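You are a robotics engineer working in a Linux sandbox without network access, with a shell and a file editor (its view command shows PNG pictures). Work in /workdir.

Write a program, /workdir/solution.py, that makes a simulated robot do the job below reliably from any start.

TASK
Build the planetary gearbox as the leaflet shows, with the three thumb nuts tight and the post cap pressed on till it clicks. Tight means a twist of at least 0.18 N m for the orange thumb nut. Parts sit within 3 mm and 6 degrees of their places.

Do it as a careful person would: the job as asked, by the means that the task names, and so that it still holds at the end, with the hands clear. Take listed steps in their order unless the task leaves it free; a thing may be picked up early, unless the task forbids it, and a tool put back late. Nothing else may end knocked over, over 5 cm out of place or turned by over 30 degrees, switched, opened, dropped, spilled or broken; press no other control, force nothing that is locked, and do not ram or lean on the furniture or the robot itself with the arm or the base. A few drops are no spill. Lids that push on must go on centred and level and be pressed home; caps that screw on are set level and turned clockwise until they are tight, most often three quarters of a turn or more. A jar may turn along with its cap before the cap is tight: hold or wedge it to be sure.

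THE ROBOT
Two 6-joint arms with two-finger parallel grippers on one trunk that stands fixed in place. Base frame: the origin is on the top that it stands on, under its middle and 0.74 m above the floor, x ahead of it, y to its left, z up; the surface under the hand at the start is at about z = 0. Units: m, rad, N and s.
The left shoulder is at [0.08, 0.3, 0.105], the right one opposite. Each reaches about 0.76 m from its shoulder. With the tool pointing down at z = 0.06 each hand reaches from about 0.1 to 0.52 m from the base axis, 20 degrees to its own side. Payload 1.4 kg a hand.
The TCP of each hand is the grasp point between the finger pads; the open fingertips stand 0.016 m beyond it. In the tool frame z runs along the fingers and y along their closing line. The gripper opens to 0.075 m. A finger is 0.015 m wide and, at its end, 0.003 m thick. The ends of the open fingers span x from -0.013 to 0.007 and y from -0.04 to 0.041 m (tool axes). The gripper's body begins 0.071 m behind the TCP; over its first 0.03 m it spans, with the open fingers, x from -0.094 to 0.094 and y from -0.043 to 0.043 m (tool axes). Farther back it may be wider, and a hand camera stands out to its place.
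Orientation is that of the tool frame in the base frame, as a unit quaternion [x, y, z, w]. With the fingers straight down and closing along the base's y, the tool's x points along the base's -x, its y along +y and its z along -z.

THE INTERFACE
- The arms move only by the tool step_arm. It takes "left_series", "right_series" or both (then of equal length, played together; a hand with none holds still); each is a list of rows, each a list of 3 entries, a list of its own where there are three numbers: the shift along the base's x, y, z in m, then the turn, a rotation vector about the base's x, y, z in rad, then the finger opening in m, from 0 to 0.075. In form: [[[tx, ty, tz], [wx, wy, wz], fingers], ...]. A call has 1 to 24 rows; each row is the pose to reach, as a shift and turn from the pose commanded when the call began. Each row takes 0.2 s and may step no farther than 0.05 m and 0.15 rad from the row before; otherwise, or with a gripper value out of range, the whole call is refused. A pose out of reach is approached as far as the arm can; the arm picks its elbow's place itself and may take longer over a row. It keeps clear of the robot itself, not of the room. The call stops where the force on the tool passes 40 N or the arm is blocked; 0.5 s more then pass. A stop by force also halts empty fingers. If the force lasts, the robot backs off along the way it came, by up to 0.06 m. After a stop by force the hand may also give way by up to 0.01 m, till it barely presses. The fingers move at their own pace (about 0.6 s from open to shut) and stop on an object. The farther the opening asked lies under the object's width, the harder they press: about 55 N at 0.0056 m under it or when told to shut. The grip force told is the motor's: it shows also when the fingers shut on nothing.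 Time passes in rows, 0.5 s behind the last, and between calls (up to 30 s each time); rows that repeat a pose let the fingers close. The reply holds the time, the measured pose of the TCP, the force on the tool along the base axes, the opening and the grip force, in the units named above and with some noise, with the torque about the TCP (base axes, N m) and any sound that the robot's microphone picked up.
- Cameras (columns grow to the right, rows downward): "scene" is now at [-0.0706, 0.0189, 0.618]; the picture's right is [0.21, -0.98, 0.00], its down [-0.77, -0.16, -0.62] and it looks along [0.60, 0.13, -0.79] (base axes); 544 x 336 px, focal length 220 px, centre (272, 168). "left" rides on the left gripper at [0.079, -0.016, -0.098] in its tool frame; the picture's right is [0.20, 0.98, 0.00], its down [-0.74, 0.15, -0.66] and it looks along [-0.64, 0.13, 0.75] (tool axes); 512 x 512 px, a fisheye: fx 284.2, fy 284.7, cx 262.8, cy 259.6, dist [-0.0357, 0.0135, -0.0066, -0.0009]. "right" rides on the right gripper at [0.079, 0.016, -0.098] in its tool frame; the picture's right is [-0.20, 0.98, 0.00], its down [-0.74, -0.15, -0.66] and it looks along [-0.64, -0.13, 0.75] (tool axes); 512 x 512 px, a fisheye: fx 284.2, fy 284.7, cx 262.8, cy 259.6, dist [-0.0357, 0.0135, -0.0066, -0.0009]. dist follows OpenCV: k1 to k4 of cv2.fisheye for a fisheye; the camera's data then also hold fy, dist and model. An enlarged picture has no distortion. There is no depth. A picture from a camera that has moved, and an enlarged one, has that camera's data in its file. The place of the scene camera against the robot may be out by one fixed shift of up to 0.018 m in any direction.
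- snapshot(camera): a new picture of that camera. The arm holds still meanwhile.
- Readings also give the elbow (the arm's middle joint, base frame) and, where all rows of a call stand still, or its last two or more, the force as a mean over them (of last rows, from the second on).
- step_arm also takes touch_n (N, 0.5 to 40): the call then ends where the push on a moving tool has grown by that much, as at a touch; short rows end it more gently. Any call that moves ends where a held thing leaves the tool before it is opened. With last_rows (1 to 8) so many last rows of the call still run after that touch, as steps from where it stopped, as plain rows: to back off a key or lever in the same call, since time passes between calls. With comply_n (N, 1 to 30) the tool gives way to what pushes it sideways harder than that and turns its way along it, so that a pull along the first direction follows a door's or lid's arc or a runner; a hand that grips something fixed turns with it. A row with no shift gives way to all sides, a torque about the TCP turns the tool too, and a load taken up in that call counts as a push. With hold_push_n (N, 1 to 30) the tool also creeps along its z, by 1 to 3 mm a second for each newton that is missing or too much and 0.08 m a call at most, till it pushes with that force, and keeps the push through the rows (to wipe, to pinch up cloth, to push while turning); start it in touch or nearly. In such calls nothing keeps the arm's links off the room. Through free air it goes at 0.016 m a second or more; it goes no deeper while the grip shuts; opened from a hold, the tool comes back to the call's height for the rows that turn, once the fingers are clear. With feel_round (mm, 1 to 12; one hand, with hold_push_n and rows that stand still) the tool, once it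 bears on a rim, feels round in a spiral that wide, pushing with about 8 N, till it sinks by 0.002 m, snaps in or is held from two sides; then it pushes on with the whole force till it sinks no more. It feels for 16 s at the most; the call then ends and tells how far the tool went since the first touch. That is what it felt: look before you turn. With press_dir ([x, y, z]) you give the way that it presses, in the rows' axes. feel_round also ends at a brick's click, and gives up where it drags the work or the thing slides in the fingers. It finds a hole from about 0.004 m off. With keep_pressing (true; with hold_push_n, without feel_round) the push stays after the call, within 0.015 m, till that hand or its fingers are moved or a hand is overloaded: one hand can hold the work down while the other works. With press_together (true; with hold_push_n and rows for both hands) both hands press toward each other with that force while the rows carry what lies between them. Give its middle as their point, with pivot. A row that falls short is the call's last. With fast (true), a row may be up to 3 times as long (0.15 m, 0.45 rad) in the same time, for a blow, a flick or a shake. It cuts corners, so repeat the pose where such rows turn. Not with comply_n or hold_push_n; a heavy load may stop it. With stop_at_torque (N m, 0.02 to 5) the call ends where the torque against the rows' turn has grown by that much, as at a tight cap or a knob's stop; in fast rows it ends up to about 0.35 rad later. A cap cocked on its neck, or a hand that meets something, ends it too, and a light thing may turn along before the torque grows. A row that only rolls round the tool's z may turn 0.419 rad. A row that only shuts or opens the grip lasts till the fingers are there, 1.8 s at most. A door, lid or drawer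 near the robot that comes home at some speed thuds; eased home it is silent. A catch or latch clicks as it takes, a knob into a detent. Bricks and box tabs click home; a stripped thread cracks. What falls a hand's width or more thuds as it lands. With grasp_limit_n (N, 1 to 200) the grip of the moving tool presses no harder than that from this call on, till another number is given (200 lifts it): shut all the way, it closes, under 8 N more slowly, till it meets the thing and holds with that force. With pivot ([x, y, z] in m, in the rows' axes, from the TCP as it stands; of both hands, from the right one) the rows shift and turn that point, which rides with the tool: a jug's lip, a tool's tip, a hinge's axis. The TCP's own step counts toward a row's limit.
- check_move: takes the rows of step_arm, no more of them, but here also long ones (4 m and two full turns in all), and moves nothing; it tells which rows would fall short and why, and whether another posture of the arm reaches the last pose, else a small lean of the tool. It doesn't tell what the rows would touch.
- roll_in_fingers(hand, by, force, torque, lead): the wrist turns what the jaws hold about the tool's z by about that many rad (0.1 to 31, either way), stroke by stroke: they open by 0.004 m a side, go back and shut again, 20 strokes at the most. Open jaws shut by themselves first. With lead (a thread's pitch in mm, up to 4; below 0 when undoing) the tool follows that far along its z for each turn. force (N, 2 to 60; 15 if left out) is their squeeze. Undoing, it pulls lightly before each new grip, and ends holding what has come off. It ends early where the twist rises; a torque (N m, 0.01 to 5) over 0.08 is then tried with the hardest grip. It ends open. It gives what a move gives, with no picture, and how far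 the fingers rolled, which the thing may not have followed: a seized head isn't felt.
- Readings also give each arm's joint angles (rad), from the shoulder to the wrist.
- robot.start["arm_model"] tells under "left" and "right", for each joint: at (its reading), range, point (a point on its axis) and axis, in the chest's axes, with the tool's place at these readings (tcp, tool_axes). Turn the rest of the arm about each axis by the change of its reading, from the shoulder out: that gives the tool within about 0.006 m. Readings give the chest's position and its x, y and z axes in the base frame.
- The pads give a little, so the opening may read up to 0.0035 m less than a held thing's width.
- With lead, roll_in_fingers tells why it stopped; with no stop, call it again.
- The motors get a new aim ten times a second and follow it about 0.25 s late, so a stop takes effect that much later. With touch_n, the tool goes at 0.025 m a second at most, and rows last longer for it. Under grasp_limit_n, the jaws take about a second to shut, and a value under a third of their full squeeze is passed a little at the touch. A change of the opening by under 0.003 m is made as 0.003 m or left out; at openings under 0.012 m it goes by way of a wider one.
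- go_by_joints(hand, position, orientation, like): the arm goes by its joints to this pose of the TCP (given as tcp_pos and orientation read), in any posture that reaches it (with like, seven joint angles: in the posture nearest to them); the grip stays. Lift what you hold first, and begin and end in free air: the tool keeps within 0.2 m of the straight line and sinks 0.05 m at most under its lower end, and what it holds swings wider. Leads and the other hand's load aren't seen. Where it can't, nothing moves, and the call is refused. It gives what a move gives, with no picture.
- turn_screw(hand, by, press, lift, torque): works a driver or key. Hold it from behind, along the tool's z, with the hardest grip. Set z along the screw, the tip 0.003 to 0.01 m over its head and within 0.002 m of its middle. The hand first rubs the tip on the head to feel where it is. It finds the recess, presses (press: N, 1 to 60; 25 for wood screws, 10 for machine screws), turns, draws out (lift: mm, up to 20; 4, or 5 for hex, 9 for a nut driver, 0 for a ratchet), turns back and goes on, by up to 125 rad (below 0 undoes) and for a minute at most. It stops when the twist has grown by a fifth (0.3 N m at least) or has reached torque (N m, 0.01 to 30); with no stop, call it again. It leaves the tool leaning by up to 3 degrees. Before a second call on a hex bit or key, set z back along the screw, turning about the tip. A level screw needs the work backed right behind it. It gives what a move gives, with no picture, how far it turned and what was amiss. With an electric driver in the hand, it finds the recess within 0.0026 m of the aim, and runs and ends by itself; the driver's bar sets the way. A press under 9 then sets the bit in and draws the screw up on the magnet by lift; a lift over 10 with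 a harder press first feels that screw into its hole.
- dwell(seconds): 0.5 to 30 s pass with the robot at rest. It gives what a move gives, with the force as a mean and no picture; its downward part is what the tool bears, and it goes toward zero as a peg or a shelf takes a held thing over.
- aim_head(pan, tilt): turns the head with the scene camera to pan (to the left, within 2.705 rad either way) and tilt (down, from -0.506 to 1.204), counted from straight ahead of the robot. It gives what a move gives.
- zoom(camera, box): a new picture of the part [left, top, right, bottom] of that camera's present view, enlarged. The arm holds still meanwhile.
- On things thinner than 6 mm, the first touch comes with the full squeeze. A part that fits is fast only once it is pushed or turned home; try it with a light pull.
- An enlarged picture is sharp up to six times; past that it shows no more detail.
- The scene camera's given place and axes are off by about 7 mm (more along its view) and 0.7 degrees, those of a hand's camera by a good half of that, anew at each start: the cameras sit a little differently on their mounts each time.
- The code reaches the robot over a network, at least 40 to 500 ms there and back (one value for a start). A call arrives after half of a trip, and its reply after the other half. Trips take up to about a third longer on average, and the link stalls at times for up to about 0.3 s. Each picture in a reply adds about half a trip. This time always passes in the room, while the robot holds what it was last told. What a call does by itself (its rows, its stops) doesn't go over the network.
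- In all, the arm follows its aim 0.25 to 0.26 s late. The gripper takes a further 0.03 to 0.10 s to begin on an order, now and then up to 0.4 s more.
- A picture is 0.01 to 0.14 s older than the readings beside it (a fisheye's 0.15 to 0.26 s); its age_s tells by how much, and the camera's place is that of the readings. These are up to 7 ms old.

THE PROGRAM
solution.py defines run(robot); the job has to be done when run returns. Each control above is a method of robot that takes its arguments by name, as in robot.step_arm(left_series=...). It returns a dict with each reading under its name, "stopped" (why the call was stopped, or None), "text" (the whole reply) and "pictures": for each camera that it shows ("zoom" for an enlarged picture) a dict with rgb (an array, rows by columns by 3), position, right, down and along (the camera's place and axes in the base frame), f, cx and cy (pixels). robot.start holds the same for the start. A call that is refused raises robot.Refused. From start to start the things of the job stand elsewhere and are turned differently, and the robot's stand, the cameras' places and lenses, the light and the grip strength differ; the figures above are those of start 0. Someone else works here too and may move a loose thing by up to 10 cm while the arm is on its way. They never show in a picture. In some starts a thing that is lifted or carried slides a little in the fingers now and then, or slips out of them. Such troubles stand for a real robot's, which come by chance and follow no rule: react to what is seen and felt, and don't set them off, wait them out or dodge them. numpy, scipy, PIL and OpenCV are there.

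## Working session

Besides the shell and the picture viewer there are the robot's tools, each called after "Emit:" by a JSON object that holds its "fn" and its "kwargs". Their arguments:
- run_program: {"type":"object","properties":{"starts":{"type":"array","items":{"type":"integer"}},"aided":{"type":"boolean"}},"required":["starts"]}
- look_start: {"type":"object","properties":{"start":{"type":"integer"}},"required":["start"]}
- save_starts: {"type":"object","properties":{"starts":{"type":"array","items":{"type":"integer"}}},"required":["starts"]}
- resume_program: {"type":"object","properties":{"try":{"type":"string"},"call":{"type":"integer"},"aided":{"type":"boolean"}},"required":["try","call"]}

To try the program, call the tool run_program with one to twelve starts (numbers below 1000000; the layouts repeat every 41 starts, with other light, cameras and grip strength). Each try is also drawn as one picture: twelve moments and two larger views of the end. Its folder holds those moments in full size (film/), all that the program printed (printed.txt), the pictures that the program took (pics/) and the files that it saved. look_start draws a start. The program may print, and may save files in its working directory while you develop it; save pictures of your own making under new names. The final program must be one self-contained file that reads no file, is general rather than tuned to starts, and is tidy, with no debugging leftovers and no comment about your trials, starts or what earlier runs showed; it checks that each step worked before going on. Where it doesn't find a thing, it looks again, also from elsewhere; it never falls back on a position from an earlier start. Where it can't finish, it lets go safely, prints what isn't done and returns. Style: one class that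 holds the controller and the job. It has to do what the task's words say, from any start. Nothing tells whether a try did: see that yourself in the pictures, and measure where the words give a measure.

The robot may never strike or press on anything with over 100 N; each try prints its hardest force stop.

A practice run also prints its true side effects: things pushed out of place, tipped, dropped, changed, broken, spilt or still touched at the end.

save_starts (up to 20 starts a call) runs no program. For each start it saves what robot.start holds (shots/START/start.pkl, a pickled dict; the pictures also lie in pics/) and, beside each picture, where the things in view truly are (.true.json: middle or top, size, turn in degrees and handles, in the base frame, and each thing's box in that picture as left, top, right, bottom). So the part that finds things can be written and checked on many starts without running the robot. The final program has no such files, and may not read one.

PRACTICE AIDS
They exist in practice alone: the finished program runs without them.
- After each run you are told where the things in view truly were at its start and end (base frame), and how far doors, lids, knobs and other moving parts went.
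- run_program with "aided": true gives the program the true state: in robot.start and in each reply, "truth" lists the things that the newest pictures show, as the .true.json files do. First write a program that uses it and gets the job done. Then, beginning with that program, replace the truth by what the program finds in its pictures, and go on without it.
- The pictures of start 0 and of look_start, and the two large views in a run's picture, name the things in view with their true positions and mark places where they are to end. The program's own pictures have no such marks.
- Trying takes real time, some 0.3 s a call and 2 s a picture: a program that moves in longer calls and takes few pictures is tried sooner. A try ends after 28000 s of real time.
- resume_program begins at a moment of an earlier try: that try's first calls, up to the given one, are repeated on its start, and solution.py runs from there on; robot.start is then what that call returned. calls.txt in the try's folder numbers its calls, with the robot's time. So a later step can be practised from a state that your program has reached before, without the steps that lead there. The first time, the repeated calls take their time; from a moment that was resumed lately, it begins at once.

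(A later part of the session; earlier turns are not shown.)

```bash
cd /workdir; ls; wc -l src/*.py dev/*.py
```

```text
data
dev
pics
runs
shots
solution.py
src
start0
   108 src/a_math.py
   119 src/b_shape.py
    76 src/c_parts.py
   125 src/d_fit.py
    89 src/e_arm.py
   192 src/f_grid.py
    72 src/g_room.py
    91 src/h_find.py
    90 src/i_kinds.py
   151 src/p_class.py
   164 src/q_travel.py
    95 src/r_look.py
    84 src/s_plan.py
   239 src/t_move.py
    80 src/u_fix.py
   140 src/v_job.py
    11 dev/an1.py
    32 dev/bias.py
    14 dev/bias2.py
    17 dev/bias3.py
    19 dev/bias4.py
     3 dev/bias5.py
    17 dev/cal1.py
    46 dev/cal2.py
    28 dev/cal3.py
    36 dev/colstat.py
    26 dev/findtest.py
    44 dev/fitbase.py
    35 dev/fitkin.py
    23 dev/fits.py
    42 dev/fitshape.py
    54 dev/grid.py
    18 dev/gripview.py
    28 dev/guard.py
    25 dev/guard2.py
    42 dev/harness.py
    92 dev/kin.py
    13 dev/labview.py
    18 dev/lag.py
     6 dev/lg.py
     5 dev/lib.py
    35 dev/mkset.py
    19 dev/mkviews.py
    12 dev/mkviews7.py
    27 dev/mont.py
     9 dev/rec.py
    56 dev/shapes.py
     5 dev/stub_full.py
    13 dev/tints.py
    12 dev/tr.py
    21 dev/views.py
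  2818 total
```

```bash
cd /workdir; cat src/v_job.py; cat src/r_look.py
```

```text
    # ------------------------------------------------------------ the job

    def hover_over(self, kind, seat):
        """Bring an open hand over a seat, as if to take a part from there. Returns the arm and the grip."""
        options = [(strain + grip.cost + self.parked(arm), arm, grip) for arm in self.ready_arms()
                   for grip, (strain,) in zip(kind.grips, self.seat_strains(arm, kind, [self.base.pose @ seat]))]
        strain, arm, grip = min(options, key=lambda option: option[0])
        if strain == np.inf:
            raise Setback('no hand reaches the place of the %s' % kind.name)
        self.travel(arm, self.posture(arm, raised(self.base.pose @ seat @ grip.tool, CLEAR_HEIGHT - seat[2, 3])))
        return arm, grip

    def find_on_pin(self, kind, seat, entry):
        """Look from above for a part on its pin. Returns it, or None."""
        above = raised(self.base.pose @ seat, CLEAR_HEIGHT - seat[2, 3] + 0.02)
        near = [arm for arm in self.ready_arms() if apart(self.tool(arm), above) < kind.radius + 0.02]
        arm = near[0] if near else self.hover_over(kind, seat)[0]
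        self.set_fingers(arm, OPEN)
        self.rest()
        base, others = self.measure_base(arm)[0], self.blockers(arm, self.threaded)
        best = (None, 0.3)
        for heights in (np.unique([0, kind.standoff]), np.arange(0, entry - seat[2, 3], 0.007)):
            view = self.view(arm, apply(base @ seat, (kind.height / 2 + np.mean(heights)) * UP),
                             max(0.04, kind.radius + 0.015) + np.ptp(heights) / 3)
            for height in heights:
                trials = [base @ raised(seat, height) @ trial for trial in kind.trials]
                _, frame = slide(view, kind.model, trials, others, 0.004, np.array([UP, 0.2 * view.frame[:3, 0]]))
                fit = fit_pose([view], kind.model, frame, (0.0004, 0.0004, 0.004, 0.01, 0.01, 0.1), others, (5, 3, 2, 2))
                best = max(best, fit, key=lambda option: option[1])
            if best[1] > 0.45:
                break
        frame, confirmed = best
        self.note('on pin', kind.name, view, base @ seat if frame is None else frame, confirmed, others, None if frame is None else difference(frame, base @ seat))
        return None if frame is None else SimpleNamespace(kind=kind, pose=frame, seat=inverse(base) @ frame, in_hand=None)

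    def fetch(self, kind, seat):
        """Pick up a part so that it can go to its seat. Returns the arm and the part's pose on the base."""
        for _ in range(4):
            if not self.search(lambda: any(part.kind is kind for part in self.loose), self.lost_at):
                raise Failure('the %s is not to be found' % kind.name)
            part = min((part for part in self.loose if part.kind is kind), key=lambda part: apart(part.pose, self.base.pose))
            arm, grip, goal = self.plan_move(part, self.base.pose @ seat)
            if arm.tint is None:
                self.prepare(arm)
                continue
            self.pick(arm, part, grip)
            if goal[2, 3] > MM:
                return arm, inverse(self.base.pose) @ goal
            self.put_down(arm, goal)
        raise Setback('the %s could not be taken in a good grip' % kind.name)

    def press_home(self, part, seat):
        """Take hold of a part that hangs on its pin, and bring it down."""
        seat = copy_like(part.kind, seat, part.seat)
        arm, grip = self.hover_over(part.kind, seat)
        self.take_hold(arm, part, grip, RELEASE_SLACK + 0.002)
        self.threaded = None
        goal = self.base.pose @ seat @ inverse(part.in_hand)
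        self.glide(arm, raised(goal, self.height_over(arm, goal) + 0.002), 0.15)
        self.work_down(arm, goal)
        self.let_go(arm, arm.width + 0.0015, CLEAR_HEIGHT - seat[2, 3] - part.kind.standoff)

    def back_off(self):
        """After a setback: draw the working hand up, and stand what it holds on the table."""
        for arm in self.ready_arms():
            if self.parked(arm):
                continue
            if arm.held is None and arm.opening == 0:
                self.set_fingers(arm, min(arm.width + RELEASE_SLACK, OPEN))
            near = self.base is not None and apart(self.tool(arm), self.base.pose) < 0.18
            with suppress(Setback):
                self.glide(arm, raised(self.tool(arm), max(0.01, (0.135 if near else 0.07) - self.tool(arm)[2, 3])))
            if arm.held is not None:
                spots = [spot for spot in self.free_spots(arm.held, 40) if self.strain(
                    arm, spot @ inverse(arm.held.in_hand), arm.width + 0.009,
                    relief(self.bodies() + self.fixtures(), spot[:3, 3], 0.2, MM), PICK_LIFT, 2 * MM) < 1.5]
                if not spots:
                    raise Setback('there is no place to put the %s down' % arm.held.kind.name)
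                self.put_down(arm, spots[0])
            self.set_fingers(arm, OPEN)
            self.rest()
            self.look_round(arm, self.tool(arm)[:3, 3] * (1, 1, 0), 0.2)

    def mount(self, name, place, height, entry):
        """One step of the leaflet, until the part is seen at its seat and is fast where it has to be."""
        kind, seat, entry = self.kinds[name], upright(*np.multiply(place, MM), height * MM), entry * MM
        self.spoilt, self.clicks = [], 0
        upset = touched = tightened = False
        for _ in range(24):
            try:
                if upset:
                    self.back_off()
                    upset = False
                if touched and (self.threaded is not None or self.lacking(kind) > 0):
                    self.threaded = self.find_on_pin(kind, seat, entry)
                part, touched = self.threaded, self.threaded is not None
                rise = np.inf if part is None else part.seat[2, 3] - seat[2, 3] - 2 * MM
                if part is None:
                    arm, goal = self.fetch(kind, seat)
                    touched = True
                    self.insert(arm, goal, entry)
                    self.let_go(arm, arm.width + 0.0015, CLEAR_HEIGHT - seat[2, 3] - kind.standoff)
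                elif rise > kind.standoff or (name == 'cap' and not self.clicks):
                    self.press_home(part, seat)
                elif name == 'nut' and (rise > 0 or not tightened):
                    self.tighten(part)
                    tightened = True
                else:
                    self.mounted.append(part)
                    self.threaded = self.lost_at = None
                    return
            except Setback as setback:
                print(setback)
                self.note('SETBACK', setback)
                upset = True
        raise Failure('the %s could not be mounted' % name)

    def survey(self):
        self.find_mat()
        self.prepare(self.arms['left'])
        self.search(lambda: all(self.lacking(kind) <= 0 for kind in self.kinds.values()))
        if self.base is None:
            raise Failure('the base is not to be found')

    def build(self):
        """The whole job. The hands end parked, and what is not done is printed."""
        try:
            if self.base is None:
                self.survey()
            for step in STEPS[len(self.mounted):]:
                self.mount(*step)
            print('The gearbox is built.')
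        except (Setback, Failure) as failure:
            print('Stopped because %s. Not done: %s.' % (failure, ', '.join(step[0] for step in STEPS[len(self.mounted):])))
            with suppress(Setback):
                self.back_off()
        for arm in self.ready_arms():
            with suppress(Setback):
                self.park(arm)

    # ------------------------------------------------------------ finding the parts

    def fingers(self, arm):
        """The fingers as bodies that block the camera's view."""
        return [(model, self.tool(arm) @ pose((0, side * arm.width / 2, 0)))
                for model, side in zip(self.gripper.blockers, (1, -1))]

    def blockers(self, arm, without=None):
        """All that is known to block a hand camera's view."""
        held = [] if arm.held in (None, without) else [(arm.held.kind.model, self.tool(arm) @ arm.held.in_hand)]
        return self.fingers(arm) + held + self.bodies(without)

    def examine(self, arm, kind, guess, part=None):
        """Look closely where a part is thought to stand. Returns its pose, or None if it is not there."""
        view = self.view(arm, apply(guess, kind.height / 2 * UP), max(0.05, kind.radius + 0.02))
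        others = self.blockers(arm, part)
        floor = floor_map(view, arm.tint, guess[:3, 3], kind.radius + 0.07, 1.2 * MM, others)
        found = [frame for score, frame in sightings(floor, kind) if score > 0.3 and apart(frame, guess) < 0.03]
        if not found:
            return None
        score, frame = slide(view, kind.model, [found[0] @ trial for trial in kind.trials], others, 0.009)
        frame, confirmed = fit_pose([view], kind.model, frame, (0.01, 0.01, 0, 0, 0, 0.2), others, (7, 4, 3, 2, 2))
        self.note('examine', kind.name, view, frame, confirmed, others, score)
        return frame if confirmed > 0.35 else None

    def lacking(self, kind):
        """How many parts of a kind are not accounted for."""
        known = [self.base, *self.mounted, self.threaded, *self.loose, *[arm.held for arm in self.arms.values()]]
        return max(1, [step[0] for step in STEPS].count(kind.name)) - sum(part is not None and part.kind is kind for part in known)

    def look_round(self, arm, centre, half):
        """Note the parts round a spot that are not known to stand there."""
        floor = floor_map(self.view(arm), arm.tint, centre, half, 1.5 * MM, self.blockers(arm) + self.fixtures())
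        kinds = [kind for kind in self.kinds.values() if self.lacking(kind) > 0 or any(part.kind is kind for part in self.loose)]
        guesses = [(score, guess, kind) for kind in kinds for score, guess in sightings(floor, kind)
                   if score > (0.35 if self.lacking(kind) > 0 else 0.55) and -0.12 < guess[0, 3] < self.mat.far + 0.05
                   and guess[1, 3] < self.mat.left + 0.1]
        for _, guess, kind in sorted(guesses, key=lambda entry: -entry[0] - 3 * entry[2].radius):
            middle = apply(guess, kind.dots.mean(0) * (1, 1, 0))
            if room_in(relief(self.bodies(), middle, 0.02, 2 * MM), middle[None]) < 0.006:
                continue
            frame = self.examine(arm, kind, guess)
            if frame is None:
                continue
            part = SimpleNamespace(kind=kind, pose=frame, seat=None, in_hand=None)
            if kind.name == 'base':
                self.base = part
                self.move_base(frame)
                continue
            if self.lacking(kind) <= 0:
                for other in [other for other in self.loose if other.kind is kind and apart(other.pose, frame) < 0.13]:
                    self.confirm(arm, other)
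            self.loose.append(part)

    def confirm(self, arm, part):
        """Measure a loose part anew, and forget it if it is gone. Tells whether it is there."""
        frame = self.examine(arm, part.kind, part.pose, part)
        if frame is None:
            self.loose = [other for other in self.loose if other is not part]
        else:
            part.pose = copy_like(part.kind, frame, part.pose)
        return frame is not None

    def move_base(self, frame):
        self.base.pose = frame
        for part in self.mounted + [self.threaded] * (self.threaded is not None):
            part.pose = frame @ part.seat

    def search(self, done, near=None):
        """Look over the table from ever new places, first round a spot if one is given, until done() holds."""
        mat = self.mat
        spots = table_spots(-0.05, mat.far + 0.04, mat.right - 0.07, mat.left + 0.09)
        worth = np.where(spots[:, 0] > 0.08, 1.0, 0.3)
        if near is not None:
            worth = worth * (1 + 30 * np.exp(-np.sum((spots - near)[:, :2] ** 2, 1) / 0.1 ** 2))
        for side, farthest in (('left', 0.38), ('left', 0.42), ('right', 0.38), ('left', 0.32)):
            arm, unseen = self.arms[side], worth.copy()
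            if done() or (side == 'right' and mat.right > -0.1):
                continue
            self.prepare(arm)
            postures, shown = self.lookouts(arm, spots, farthest)
            while not done() and len(postures) and (shown @ unseen).max() > 0.5:
                best = np.argmax(shown @ unseen)
                unseen[shown[best]] = 0
                with suppress(Setback):
                    self.travel(arm, postures[best])
                    self.rest()
                    self.look_round(arm, spots[shown[best]].mean(0), 0.27)
        return done()

    def prepare(self, arm):
        """Measure an arm before it is first used."""
        if arm.tint is None:
            self.calibrate(arm)
```

```bash
cd /workdir; cat src/t_move.py; cat src/u_fix.py; cat src/p_class.py
```

```text
    # ------------------------------------------------------------ picking and placing

    def pick(self, arm, part, grip):
        """Take a part and lift it."""
        kind, planned = part.kind, part.pose
        self.spoilt.append(planned @ grip.tool)
        self.travel(arm, self.posture(arm, raised(planned @ grip.tool, PICK_LIFT)))
        self.set_fingers(arm, OPEN)
        self.rest()
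        there = self.confirm(arm, part)
        self.look_round(arm, planned[:3, 3], 0.18)
        if not there or np.linalg.norm(difference(part.pose, planned) * (1, 1, 1, 0, 0, 0.03)) > 0.005:
            self.spoilt.pop()
            raise Setback('the %s is not where it was' % kind.name)
        self.take_hold(arm, part, grip, PICK_SLACK)
        self.loose = [other for other in self.loose if other is not part]
        self.glide(arm, raised(arm.goal, PICK_LIFT))

    def take_hold(self, arm, part, grip, slack):
        """Come straight down round a part and shut the fingers on it."""
        kind, tool = part.kind, part.pose @ grip.tool
        land = relief(self.bodies() + self.fixtures(), tool[:3, 3], 0.2, MM)
        if self.strain(arm, tool, grip.width + slack, land, 0, slack / 8) == np.inf:
            raise Setback('there is no room for the fingers at the %s' % kind.name)
        self.set_fingers(arm, grip.width + slack)
        self.glide(arm, raised(tool, kind.height + 0.008))
        self.glide(arm, raised(tool, 0.009))
        for height in (0.006, 0.003, 0.001, 0):
            self.creep(arm, raised(tool, height), 0.8)
        self.note('at pick', kind.name, difference(self.tool(arm), tool))
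        self.set_fingers(arm, 0.0)
        self.note('width', kind.name, arm.width - grip.width)
        if not -0.005 < arm.width - grip.width < 0.002:
            self.let_go(arm, grip.width + slack - RELEASE_SLACK, PICK_LIFT)
            raise Setback('the grip on the %s failed' % kind.name)
        part.in_hand = inverse(self.tool(arm)) @ part.pose
        part.in_hand[1, 3] = inverse(grip.tool)[1, 3]
        arm.held = part

    def let_go(self, arm, width, lift):
        """Take off the push, open the fingers just enough and draw them straight up."""
        arm.held = None
        self.relax(arm)
        self.set_fingers(arm, width + RELEASE_SLACK)
        self.glide(arm, raised(arm.goal, lift))

    def measure_held(self, arm, view):
        """Refine how the held part sits in the fingers; if it has slid, search more widely."""
        part, tool = arm.held, self.tool(arm)
        model, others, pinch = part.kind.model, self.blockers(arm, part), pose((0, 0, 0.012))
        frame, confirmed = fit_pose([view], model, tool @ part.in_hand, (0.002, 0.002, 0.001, 0.05, 0.05, 0.05), others)
        for lean in (0, 0.04, -0.04, 0.08, -0.08, 0.13, -0.13, 0.19, -0.19, 0.26, -0.26):
            if confirmed > 0.52:
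                break
            trials = [tool @ pinch @ pose(rotation=turn((0, lean, yaw))) @ inverse(pinch) @ part.in_hand
                      for yaw in np.linspace(-0.14, 0.14, 9)]
            _, trial = slide(view, model, trials, others, 0.008, tool[:3, [0, 2]].T)
            fit = fit_pose([view], model, trial, (0.003, 0.003, 0.003, 0.08, 0.08, 0.08), others, (16, 10, 7, 5, 3, 2, 2))
            frame, confirmed = fit if fit[1] > confirmed + 0.02 else (frame, confirmed)
        self.note('held', part.kind.name, view, frame, confirmed, others, difference(frame, tool @ part.in_hand))
        if confirmed < 0.35:
            raise Setback('the %s is not in the fingers as it was' % part.kind.name)
        part.in_hand = inverse(tool) @ frame

    def measure_base(self, arm):
        """Refine the base's pose from where the hand is. Returns the pose as it shows from here, and the view."""
        base, doubt = self.base, (0.004, 0.004, 0.0005, 0.002, 0.002, 0.03)
        view = self.view(arm, apply(base.pose, (0, 0, 0.04)), 0.1)
        model, others = base.kind.model, self.blockers(arm, base)
        frame, confirmed = fit_pose([view], model, base.pose, doubt, others)
        if confirmed < 0.55:
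            trials = [base.pose @ upright(0, 0, 0, yaw) for yaw in np.linspace(-0.25, 0.25, 21)]
            fit = fit_pose([view], model, slide(view, model, trials, others, 0.025)[1], doubt, others)
            frame, confirmed = fit if fit[1] > confirmed + 0.02 else (frame, confirmed)
        self.note('base', 'base', view, frame, confirmed, others, difference(frame, base.pose))
        if confirmed < 0.33:
            raise Setback('the base is not where it was')
        self.move_base(upright(*frame[:2, 3], 0, yaw_of(frame)))
        return frame, view

    def line_up(self, arm, seat, entry):
        """Measure the held part and its pin in one picture. Returns the tool's pose that seats the part."""
        part = arm.held
        self.rest()
        base, wide = self.measure_base(arm)
        tip = apply(base @ seat, (entry - seat[2, 3]) * UP)
        view = self.view(arm, (tip + apply(self.tool(arm) @ part.in_hand, part.kind.height / 2 * UP)) / 2,
                         max(0.04, part.kind.radius + 0.015))
        self.measure_held(arm, view)
        others = self.blockers(arm, self.base)
        fine, confirmed = fit_pose([view], self.base.kind.model, base, (0.0005, 0.0005, 0, 0, 0, 0.002), others, (5, 3, 2, 2))
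        self.note('fine', 'base', view, fine, confirmed, others, difference(fine, base))
        if part.kind.name == 'planet':
            self.measure_swing(arm, [wide, view], fine, 'carrier')
            swing = self.swing_of('carrier')
            seat = upright(0, 0, 0, swing) @ seat @ upright(0, 0, 0, -3 * swing)
        if part.kind.name == 'crank':
            self.measure_swing(arm, [wide, view], fine, 'sun')
            seat = seat @ upright(0, 0, 0, self.swing_of('sun'))
        return fine @ copy_like(part.kind, seat, inverse(fine) @ self.tool(arm) @ part.in_hand) @ inverse(part.in_hand)

    def mounted_part(self, name):
        return next(part for part in self.mounted if part.kind.name == name)

    def swing_of(self, name):
        """How far a mounted part that can turn on the post is turned from its place."""
        part = self.mounted_part(name)
        return wrapped(yaw_of(part.seat), part.kind.period)

    def set_swing(self, name, swing):
        """Note that a part has turned on the post, and with the carrier its planets."""
        change = swing - self.swing_of(name)
        for part in self.mounted:
            if part.kind.name == name:
                part.seat = upright(0, 0, 0, change) @ part.seat
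            elif (name, part.kind.name) == ('carrier', 'planet'):
                part.seat = upright(0, 0, 0, change) @ part.seat @ upright(0, 0, 0, -3 * change)
        self.move_base(self.base.pose)

    def measure_swing(self, arm, views, base, name):
        part = self.mounted_part(name)
        others = self.blockers(arm, part)
        fits = [fit_pose(views, part.kind.model, base @ part.seat @ upright(0, 0, 0, yaw), (0.0004, 0.0004, 0, 0, 0, 0.05), others)
                for yaw in (0, 0.08, -0.08, 0.18, -0.18)]
        frame, confirmed = max(fits, key=lambda fit: fit[1])
        self.note('swing', name, views[0], frame, confirmed, others, difference(frame, base @ part.seat))
        if confirmed > 0.3:
            self.set_swing(name, wrapped(yaw_of(inverse(base) @ frame), part.kind.period))

    def height_over(self, arm, goal):
        point = arm.held.in_hand[:3, 3]
        return (apply(self.tool(arm), point) - apply(goal, point))[2]

    def turned_goal(self, arm, goal, yaw):
        """The tool's pose that turns the held part by so much about its own axis."""
        return goal @ arm.held.in_hand @ upright(0, 0, 0, yaw) @ inverse(arm.held.in_hand)

    def lower(self, arm, goal, bottom, stride, push, level=0.0):
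        """Sink the held part to a height over the goal, unless it takes more than that push. Tells whether it got there."""
        height, force, clicks = (arm.goal[:3, 3] - goal[:3, 3])[2], 0, self.clicks
        while self.height_over(arm, goal) > bottom + 0.8 * MM and not (self.clicks > clicks and arm.held.kind.name == 'cap'):
            lag = self.height_over(arm, arm.goal)
            if (force > push - 2 and lag > 0.6 * push / STIFFNESS) or lag > 1.8 * push / STIFFNESS:
                return False
            left = (push - force) / STIFFNESS + MM if lag > MM else stride
            height -= max(min(stride, left, self.height_over(arm, goal) - bottom), MM)
            force = self.creep(arm, raised(goal, height), level, 0.5 * (lag < 0.8 * MM))[arm.side + '_wrist_force'][2]
            point = pose(arm.held.in_hand[:3, 3])
            self.note('lower', self.height_over(arm, goal), difference(self.tool(arm) @ point, arm.goal @ point), force, self.clicks)
        return True

    def thread_on(self, arm, goal, seat, entry):
        """Hover just over the pin, look again and come straight down. Returns the newest goal and whether the pin is in."""
        kind, rise, point = arm.held.kind, entry - seat[2, 3], pose(arm.held.in_hand[:3, 3])
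        self.glide(arm, raised(goal, rise + 0.011), 0.2)
        for height in (7, 4.5, 3.5):
            self.creep(arm, raised(goal, rise + height * MM), 0.8)
        for _ in range(4):
            goal = self.line_up(arm, seat, entry)
            miss = difference(self.tool(arm) @ point, goal @ point)
            self.note('seen', self.height_over(arm, goal) - rise, miss)
            if np.linalg.norm(miss[:2]) + kind.wide * kind.radius * abs(miss[5]) < 1.4 * MM:
                break
            for _ in range(2):
                self.creep(arm, raised(goal, rise + 0.003), 0.8)
        for height, level, down in ((2.2, 0.8, 0.8), (0.7, 0.6, 0), (-1.3, 0, 0), (-3.3, 0, 0), (-5, 0, 0)):
            reply = self.creep(arm, raised(goal, rise + height * MM), level, down)
            self.note('feel', height, self.height_over(arm, goal) - rise, difference(self.tool(arm) @ point, arm.goal @ point), reply[arm.side + '_wrist_force'])
            if self.height_over(arm, goal) + 0.25 * max(self.height_over(arm, arm.goal), 0) < rise - 2 * MM:
                return goal, True
        return goal, False

    def work_down(self, arm, goal):
        """Push the threaded part down to its seat. A gear whose teeth butt is eased, turned a little and tried again."""
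        kind = arm.held.kind
        push, bottom = (FIRM_PUSH, -9 * MM) if kind.pressed else (LIGHT_PUSH, kind.standoff - 3 * MM)
        for yaw in (0, 0.13, -0.13, 0.26, -0.26) if kind.name in GEARS else (0,):
            aim = self.turned_goal(arm, goal, yaw)
            if yaw:
                self.note('twist', yaw)
                height = self.height_over(arm, goal) + 1.5 * MM
                self.creep(arm, raised(arm.goal, height - (arm.goal[2, 3] - goal[2, 3])))
                self.creep(arm, raised(aim, height))
            if self.lower(arm, aim, 0.004 if kind.pressed else 0.018, 7 * MM, push):
                self.lower(arm, aim, bottom, 3 * MM, push)
            if self.height_over(arm, goal) < 11 * MM:
                break

    def turn_back(self, arm):
        """Turn the seated sun, and with it the whole train of gears, to where the leaflet shows it."""
        frame = inverse(self.base.pose) @ self.tool(arm) @ arm.held.in_hand
        yaw = wrapped(yaw_of(frame), arm.held.kind.period)
        self.note('turn back', yaw)
        if abs(yaw) > 0.04 and frame[2, 3] < 0.03:
            self.relax(arm)
            self.glide(arm, self.turned_goal(arm, raised(arm.goal, 1.5 * MM), -yaw), 0.3)

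    def leave_on_pin(self, arm, goal, seat):
        """Bring the threaded part down as far as it goes, and let go of it."""
        kind = arm.held.kind
        with suppress(Setback):
            self.work_down(arm, goal)
            if kind.name == 'sun':
                self.turn_back(arm)
        self.let_go(arm, arm.width + 0.0015, max(0.02, CLEAR_HEIGHT - kind.standoff - seat[2, 3] - arm.goal[2, 3] + goal[2, 3]))

    def insert(self, arm, seat, entry):
        """Thread the held part onto its pin and leave it at its seat."""
        part, rise = arm.held, entry - seat[2, 3]
        if part.kind.name == 'sun':
            seat = seat @ upright(0, 0, 0, 4 * self.swing_of('carrier'))
        goal = self.base.pose @ seat @ inverse(part.in_hand)
        self.spoilt.append(goal)
        self.travel(arm, self.posture(arm, raised(goal, CLEAR_HEIGHT - seat[2, 3])))
        goal = self.line_up(arm, seat, entry)
        self.glide(arm, raised(goal, self.height_over(arm, goal) - 0.003))
        for _ in range(6):
            goal, threaded = self.thread_on(arm, goal, seat, entry)
            if threaded and (part.kind.pressed or self.lower(arm, goal, rise - 4.5 * MM, 2 * MM, LIGHT_PUSH)):
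                return self.leave_on_pin(arm, goal, seat)
            self.note('jam', self.height_over(arm, goal) - rise)
            self.glide(arm, raised(goal, rise + 0.014), 0.15)
        raise Setback('the %s does not go onto its pin' % part.kind.name)

    def put_down(self, arm, frame):
        """Stand the held part on the table."""
        part = arm.held
        self.travel(arm, self.posture(arm, raised(frame @ inverse(part.in_hand), PICK_LIFT)))
        self.rest()
        with suppress(Setback):
            self.measure_held(arm, self.view(arm, apply(self.tool(arm) @ part.in_hand, part.kind.height / 2 * UP),
                                             max(0.04, part.kind.radius + 0.015)))
        goal = frame @ inverse(part.in_hand)
        self.glide(arm, raised(goal, 0.008))
        self.lower(arm, goal, -3 * MM, 2 * MM, 5, 0.6)
        part.pose = frame
        self.loose.append(part)
        self.let_go(arm, arm.width + 0.004, PICK_LIFT)

    # ------------------------------------------------------------ the nuts

    def stroke_plan(self, nut):
        """The arm, the grip and the first and last heading of the longest clockwise stroke that there is at a nut."""
        land, best = relief(self.bodies(), nut[:3, 3], 0.2, MM), (0.3, None)
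        headings = np.arange(72) * FULL / 36
        for arm, tilt in product(self.ready_arms(), TILTS[:5]):
            grip, first, roll = make_grip((0, 0), 0, 25.5, 5, 0, tilt), None, 0
            tools = [nut @ upright(0, 0, 0, heading) @ grip.tool for heading in headings[:36]]
            free = [self.strain(arm, tool, grip.width + STROKE_SLACK, land, 0.025, 3 * MM) < np.inf for tool in tools]
            for heading, tool, can in zip(headings, tools * 2, free * 2):
                if not can:
                    first = None
                    continue
                if first is None or abs(self.posture(arm, tool)[5] - roll) > 1:
                    first = heading
                roll = self.posture(arm, tool)[5]
                merit = (heading - first) * (1 - 0.8 * tilt) * (0.8 if self.parked(arm) else 1)
                best = max(best, (merit, (arm, grip, heading, first)), key=lambda option: option[0])
        if best[1] is None:
            raise Setback('no hand can turn at the nut')
        return best[1]

    def wind(self, arm, nut, grip, first, last, pace=1.0):
        """Turn the hand about a nut's axis from one heading to another. Returns the twist that it then exerts."""
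        def posture_at(share):
            return self.posture(arm, nut @ upright(0, 0, 0, first + share * (last - first)) @ grip.tool)

        return self.follow(arm, self.paced(arm, posture_at, pace))[arm.side + '_moment'][2]

    def grip_nut(self, arm, part, grip, heading, force):
        """Look where the nut is by now, and shut the fingers on it. Returns its pose at its seat."""
        self.rest()
        base, _ = self.measure_base(arm)
        nut = upright(*apply(base, part.seat[:3, 3])[:2], NUT_SEAT)
        for _ in range(2):
            self.creep(arm, nut @ upright(0, 0, 0, heading) @ grip.tool, 0.7)
        self.note('at nut', difference(self.tool(arm), arm.goal))
        self.set_fingers(arm, 0.0, force)
        if abs(arm.width - grip.width) > 0.005:
            raise Setback('the nut is not on its stud')
        return nut

    def tighten(self, part):
        """Run a nut down its thread with a light grip, which slips at the seat, and make it tight with a firm one."""
        nut = upright(*part.pose[:2, 3], NUT_SEAT)
        arm, grip, first, last = self.stroke_plan(nut)
        self.note('stroke', arm.side, first, last, grip.cost)
        tool = nut @ upright(0, 0, 0, first) @ grip.tool
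        self.travel(arm, self.posture(arm, raised(tool, 0.025)))
        self.set_fingers(arm, grip.width + STROKE_SLACK)
        self.glide(arm, tool)
        needed, twists, tight = FULL * THREAD / PITCH / (first - last), [], False
        while not tight:
            if len(twists) > 1.6 * needed + 2:
                raise Setback('the nut does not get tight')
            nut = self.grip_nut(arm, part, grip, first, LIGHT_GRIP)
            twists.append(self.wind(arm, nut, grip, first, last))
            self.note('turn', twists[-1], difference(self.tool(arm), arm.goal))
            self.relax(arm)
            self.set_fingers(arm, grip.width + STROKE_SLACK)
            self.wind(arm, nut, grip, last, first)
            friction = np.clip(np.median(twists), 0, 0.12)
            if twists[-1] > friction + 0.08 or len(twists) > 1.05 * needed:
                tight = self.pull_tight(arm, part, grip, first, max(last, first - 0.9), friction + TIGHT_TWIST)
        self.glide(arm, raised(arm.goal, 0.04))

    def pull_tight(self, arm, part, grip, first, last, twist):
        """Turn a nut on in small steps with a firm grip. Tells whether the twist was reached."""
        nut, heading, reached = self.grip_nut(arm, part, grip, first, FULL_GRIP), first, 0
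        while heading > last + 0.07 and reached < 2:
            felt = self.wind(arm, nut, grip, heading, heading - 0.07, 0.3)
            self.note('tight', felt, twist, difference(self.tool(arm), arm.goal))
            reached += felt > twist
            heading -= 0.07
        self.relax(arm)
        self.set_fingers(arm, grip.width + STROKE_SLACK)
        self.wind(arm, nut, grip, heading, first)
        return reached == 2


class Setback(Exception):
    """A move or a step did not go as planned."""


class Failure(Exception):
    """The job cannot go on."""


class GearboxBuilder:
    """Measures the arms and the parts, then puts the gearbox together in the leaflet's order."""

    def __init__(self, robot):
        self.robot = robot
        self.arms = {}
        for side in ('left', 'right'):
            nominal = arm_geometry(robot.start, side)
            angles = backward(nominal, read_pose(robot.start, side))
            self.arms[side] = SimpleNamespace(
                side=side, nominal=nominal, shape=corrected(nominal, np.zeros(len(ERROR_DOUBT))), angles=angles,
                aim=angles.copy(), goal=None, ways=np.zeros(6), opening=OPEN, width=OPEN, held=None, tint=None,
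                blank=robot.start['pictures'][side])
            self.arms[side].parked_balls = np.concatenate(arm_balls(self.arms[side].shape, PARKED))
        self.gripper, self.kinds = make_gripper(), make_kinds()
        self.plate = make_model([prism(boxed(-40, 40, -105, 105), 0, 12)], cell=2.0, spacing=5)
        self.flange = make_model([rod(60, 0, 30)], cell=2.0, spacing=5)
        self.other_kit = make_model([prism(boxed(-340, 0, -200, -80), 0, 36), prism(boxed(-340, 0, -400, -200), 0, 100)],
                                    cell=2.0, spacing=20)
        self.random = np.random.default_rng(1)
        self.mat = self.base = self.grid_shift = self.lost_at = self.threaded = None
        self.loose, self.mounted, self.spoilt = [], [], []
        self.clicks, self.base_astray = 0, False

    # ------------------------------------------------------------ moving an arm

    def ask(self, name, **arguments):
        try:
            reply = getattr(self.robot, name)(**arguments)
        except self.robot.Refused as refusal:
            raise Setback('%s was refused: %s' % (name, refusal))
        self.clicks += bool(re.search('heard:.*(click|snap)', reply['text']))
        for side, arm in self.arms.items():
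            if side + '_tcp_pos' in reply:
                angles = backward(arm.nominal, read_pose(reply, side))
                arm.angles = arm.angles if angles is None else angles
                arm.width = reply[side + '_width']
        return reply

    def tool(self, arm):
        return true_tool(arm.shape, arm.angles)

    def posture(self, arm, tool):
        angles = angles_for(arm.shape, tool, 0.0)
        if angles is None:
            raise Setback('a pose is out of reach')
        return angles

    def series(self, arm, aims, opening):
        begin = forward(arm.nominal, arm.aim)
        steps = [difference(forward(arm.nominal, aim), begin).tolist() for aim in aims]
        return {arm.side + '_series': [[step[:3], step[3:], float(opening)] for step in steps]}

    def command(self, arm, aims, **options):
        """Play a series of commanded joint angles. Returns the last reply."""
        for first in range(0, len(aims), 24):
            reply = self.ask('step_arm', **self.series(arm, aims[first:first + 24], arm.opening), **options)
            arm.aim = aims[first:first + 24][-1]
            halted = reply['stopped'] or ('as far as the arm can' in reply['text'] and 'a pose was out of reach')
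            if halted:
                arm.aim, arm.goal = arm.angles.copy(), self.tool(arm)
            if arm.held is not None and (arm.width < 0.004 or 'left the tool' in str(halted)):
                name, self.lost_at, arm.held = arm.held.kind.name, apply(self.tool(arm), arm.held.in_hand[:3, 3]), None
                raise Setback('the %s slipped out of the fingers' % name)
            if halted:
                raise Setback('%s arm: %s' % (arm.side, halted))
        return reply

    def follow(self, arm, path, **options):
        """Run the joints through a series of readings, leading each by its friction."""
        lead, anchor, aims = arm.aim - arm.angles, arm.angles, []
        for angles, onward in zip(path, [*path[1:], path[-1]]):
            way = np.sign(onward - anchor) * (np.abs(onward - anchor) > 0.0004)
            lead = np.where(way == 0, lead, way * np.clip(way * lead, JOINT_PLAY, 1.5 * JOINT_PLAY))
            anchor = np.where(way == 0, anchor, onward)
            aims.append(angles + lead)
        arm.goal, arm.ways = true_tool(arm.shape, path[-1]), np.sign(lead)
        return self.command(arm, aims, **options)

    def paced(self, arm, posture_at, pace=1.0):
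        """Readings along a path, a function of 0 to 1, spaced as rows that start and end gently."""
        shares = np.linspace(0, 1, 41)
        tools = [forward(arm.nominal, posture_at(share)) for share in shares]
        steps = np.array([difference(*pair) for pair in zip(tools[1:], tools)])
        lengths = np.maximum(np.linalg.norm(steps[:, :3], axis=1) / 0.04, np.linalg.norm(steps[:, 3:], axis=1) / 0.115)
        covered = np.r_[0, np.cumsum(lengths / pace + 1e-6)]
        count = int(np.ceil(covered[-1])) + 2
        speeds = np.minimum(np.minimum(np.arange(count) + 1, count - np.arange(count)), 3.0)
        marks = np.r_[0, np.cumsum(speeds)] / speeds.sum() * covered[-1]
        return [posture_at(share) for share in np.interp(marks, covered, shares)]

    def swing(self, arm, *corners):
        """Move the joints evenly from posture to posture, in free air. A lag beyond friction is made up for later."""
        self.follow(arm, self.paced(arm, along_path([arm.angles, *corners])))
        arm.aim = arm.angles + np.clip(arm.aim - arm.angles, -2.2 * JOINT_PLAY, 2.2 * JOINT_PLAY)

    def glide(self, arm, goal, pace=0.25, **options):
        """Move the tool along a straight line."""
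        begin = self.tool(arm)
        step = difference(goal, begin)
        return self.follow(arm, self.paced(arm, lambda share: self.posture(arm, nudged(begin, share * step)), pace), **options)

    def creep(self, arm, goal, level=0.0, down=None):
        """One short step that also makes up for a share of the last step's level and vertical miss at the held part."""
        point = np.zeros(3) if arm.held is None else arm.held.in_hand[:3, 3]
        wide = arm.held is not None and arm.held.kind.wide
        joints, ways = [0, 1, 2, 5][:3 + wide], arm.ways.copy()
        miss = difference(arm.goal @ pose(point), self.tool(arm) @ pose(point))
        miss *= (level, level, level if down is None else down, 0, 0, level)
        miss = np.clip(miss, -MOST_MISS, MOST_MISS)
        step = self.posture(arm, goal) - self.posture(arm, arm.goal)
        step[joints] += np.linalg.solve(jacobian(arm.shape, arm.angles, point)[np.ix_(joints, joints)], miss[joints])
        ways[joints] = np.where(np.abs(step) > 0.0006, np.sign(step), ways)[joints]
        begin = arm.aim + (ways - arm.ways) * 0.4 * JOINT_PLAY
        arm.goal, arm.ways = goal, ways
        count = max(2, int(np.abs(step).max() / 0.012) + 1)
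        return self.command(arm, begin + np.outer(np.arange(1, count + 1) / count, step))

    def relax(self, arm):
        """Take all push and twist off the hand."""
        arm.goal = self.tool(arm)
        self.command(arm, [arm.angles])

    def set_fingers(self, arm, opening, force=FULL_GRIP):
        if opening != arm.opening:
            arm.opening = opening
            self.command(arm, [arm.aim], grasp_limit_n=force)

    def view(self, arm, centre=None, half=0.05):
        """A picture of a hand's camera; with a centre, enlarged to show that much on each side of it."""
        if centre is None:
            picture = self.ask('snapshot', camera=arm.side)['pictures'][arm.side]
        else:
            local = apply(inverse(self.tool(arm) @ arm.shape.camera), centre)
            picture = self.ask('zoom', camera=arm.side, box=zoom_box(arm.blank, local, half))['pictures']['zoom']
        arm.angles = backward(arm.nominal, camera_pose(picture) @ inverse(arm.nominal.camera))
        return make_view(picture, self.tool(arm) @ arm.shape.camera)

    def rest(self):
        """Wait until the pictures show the arm standing still."""
        self.ask('dwell', seconds=0.5)
```

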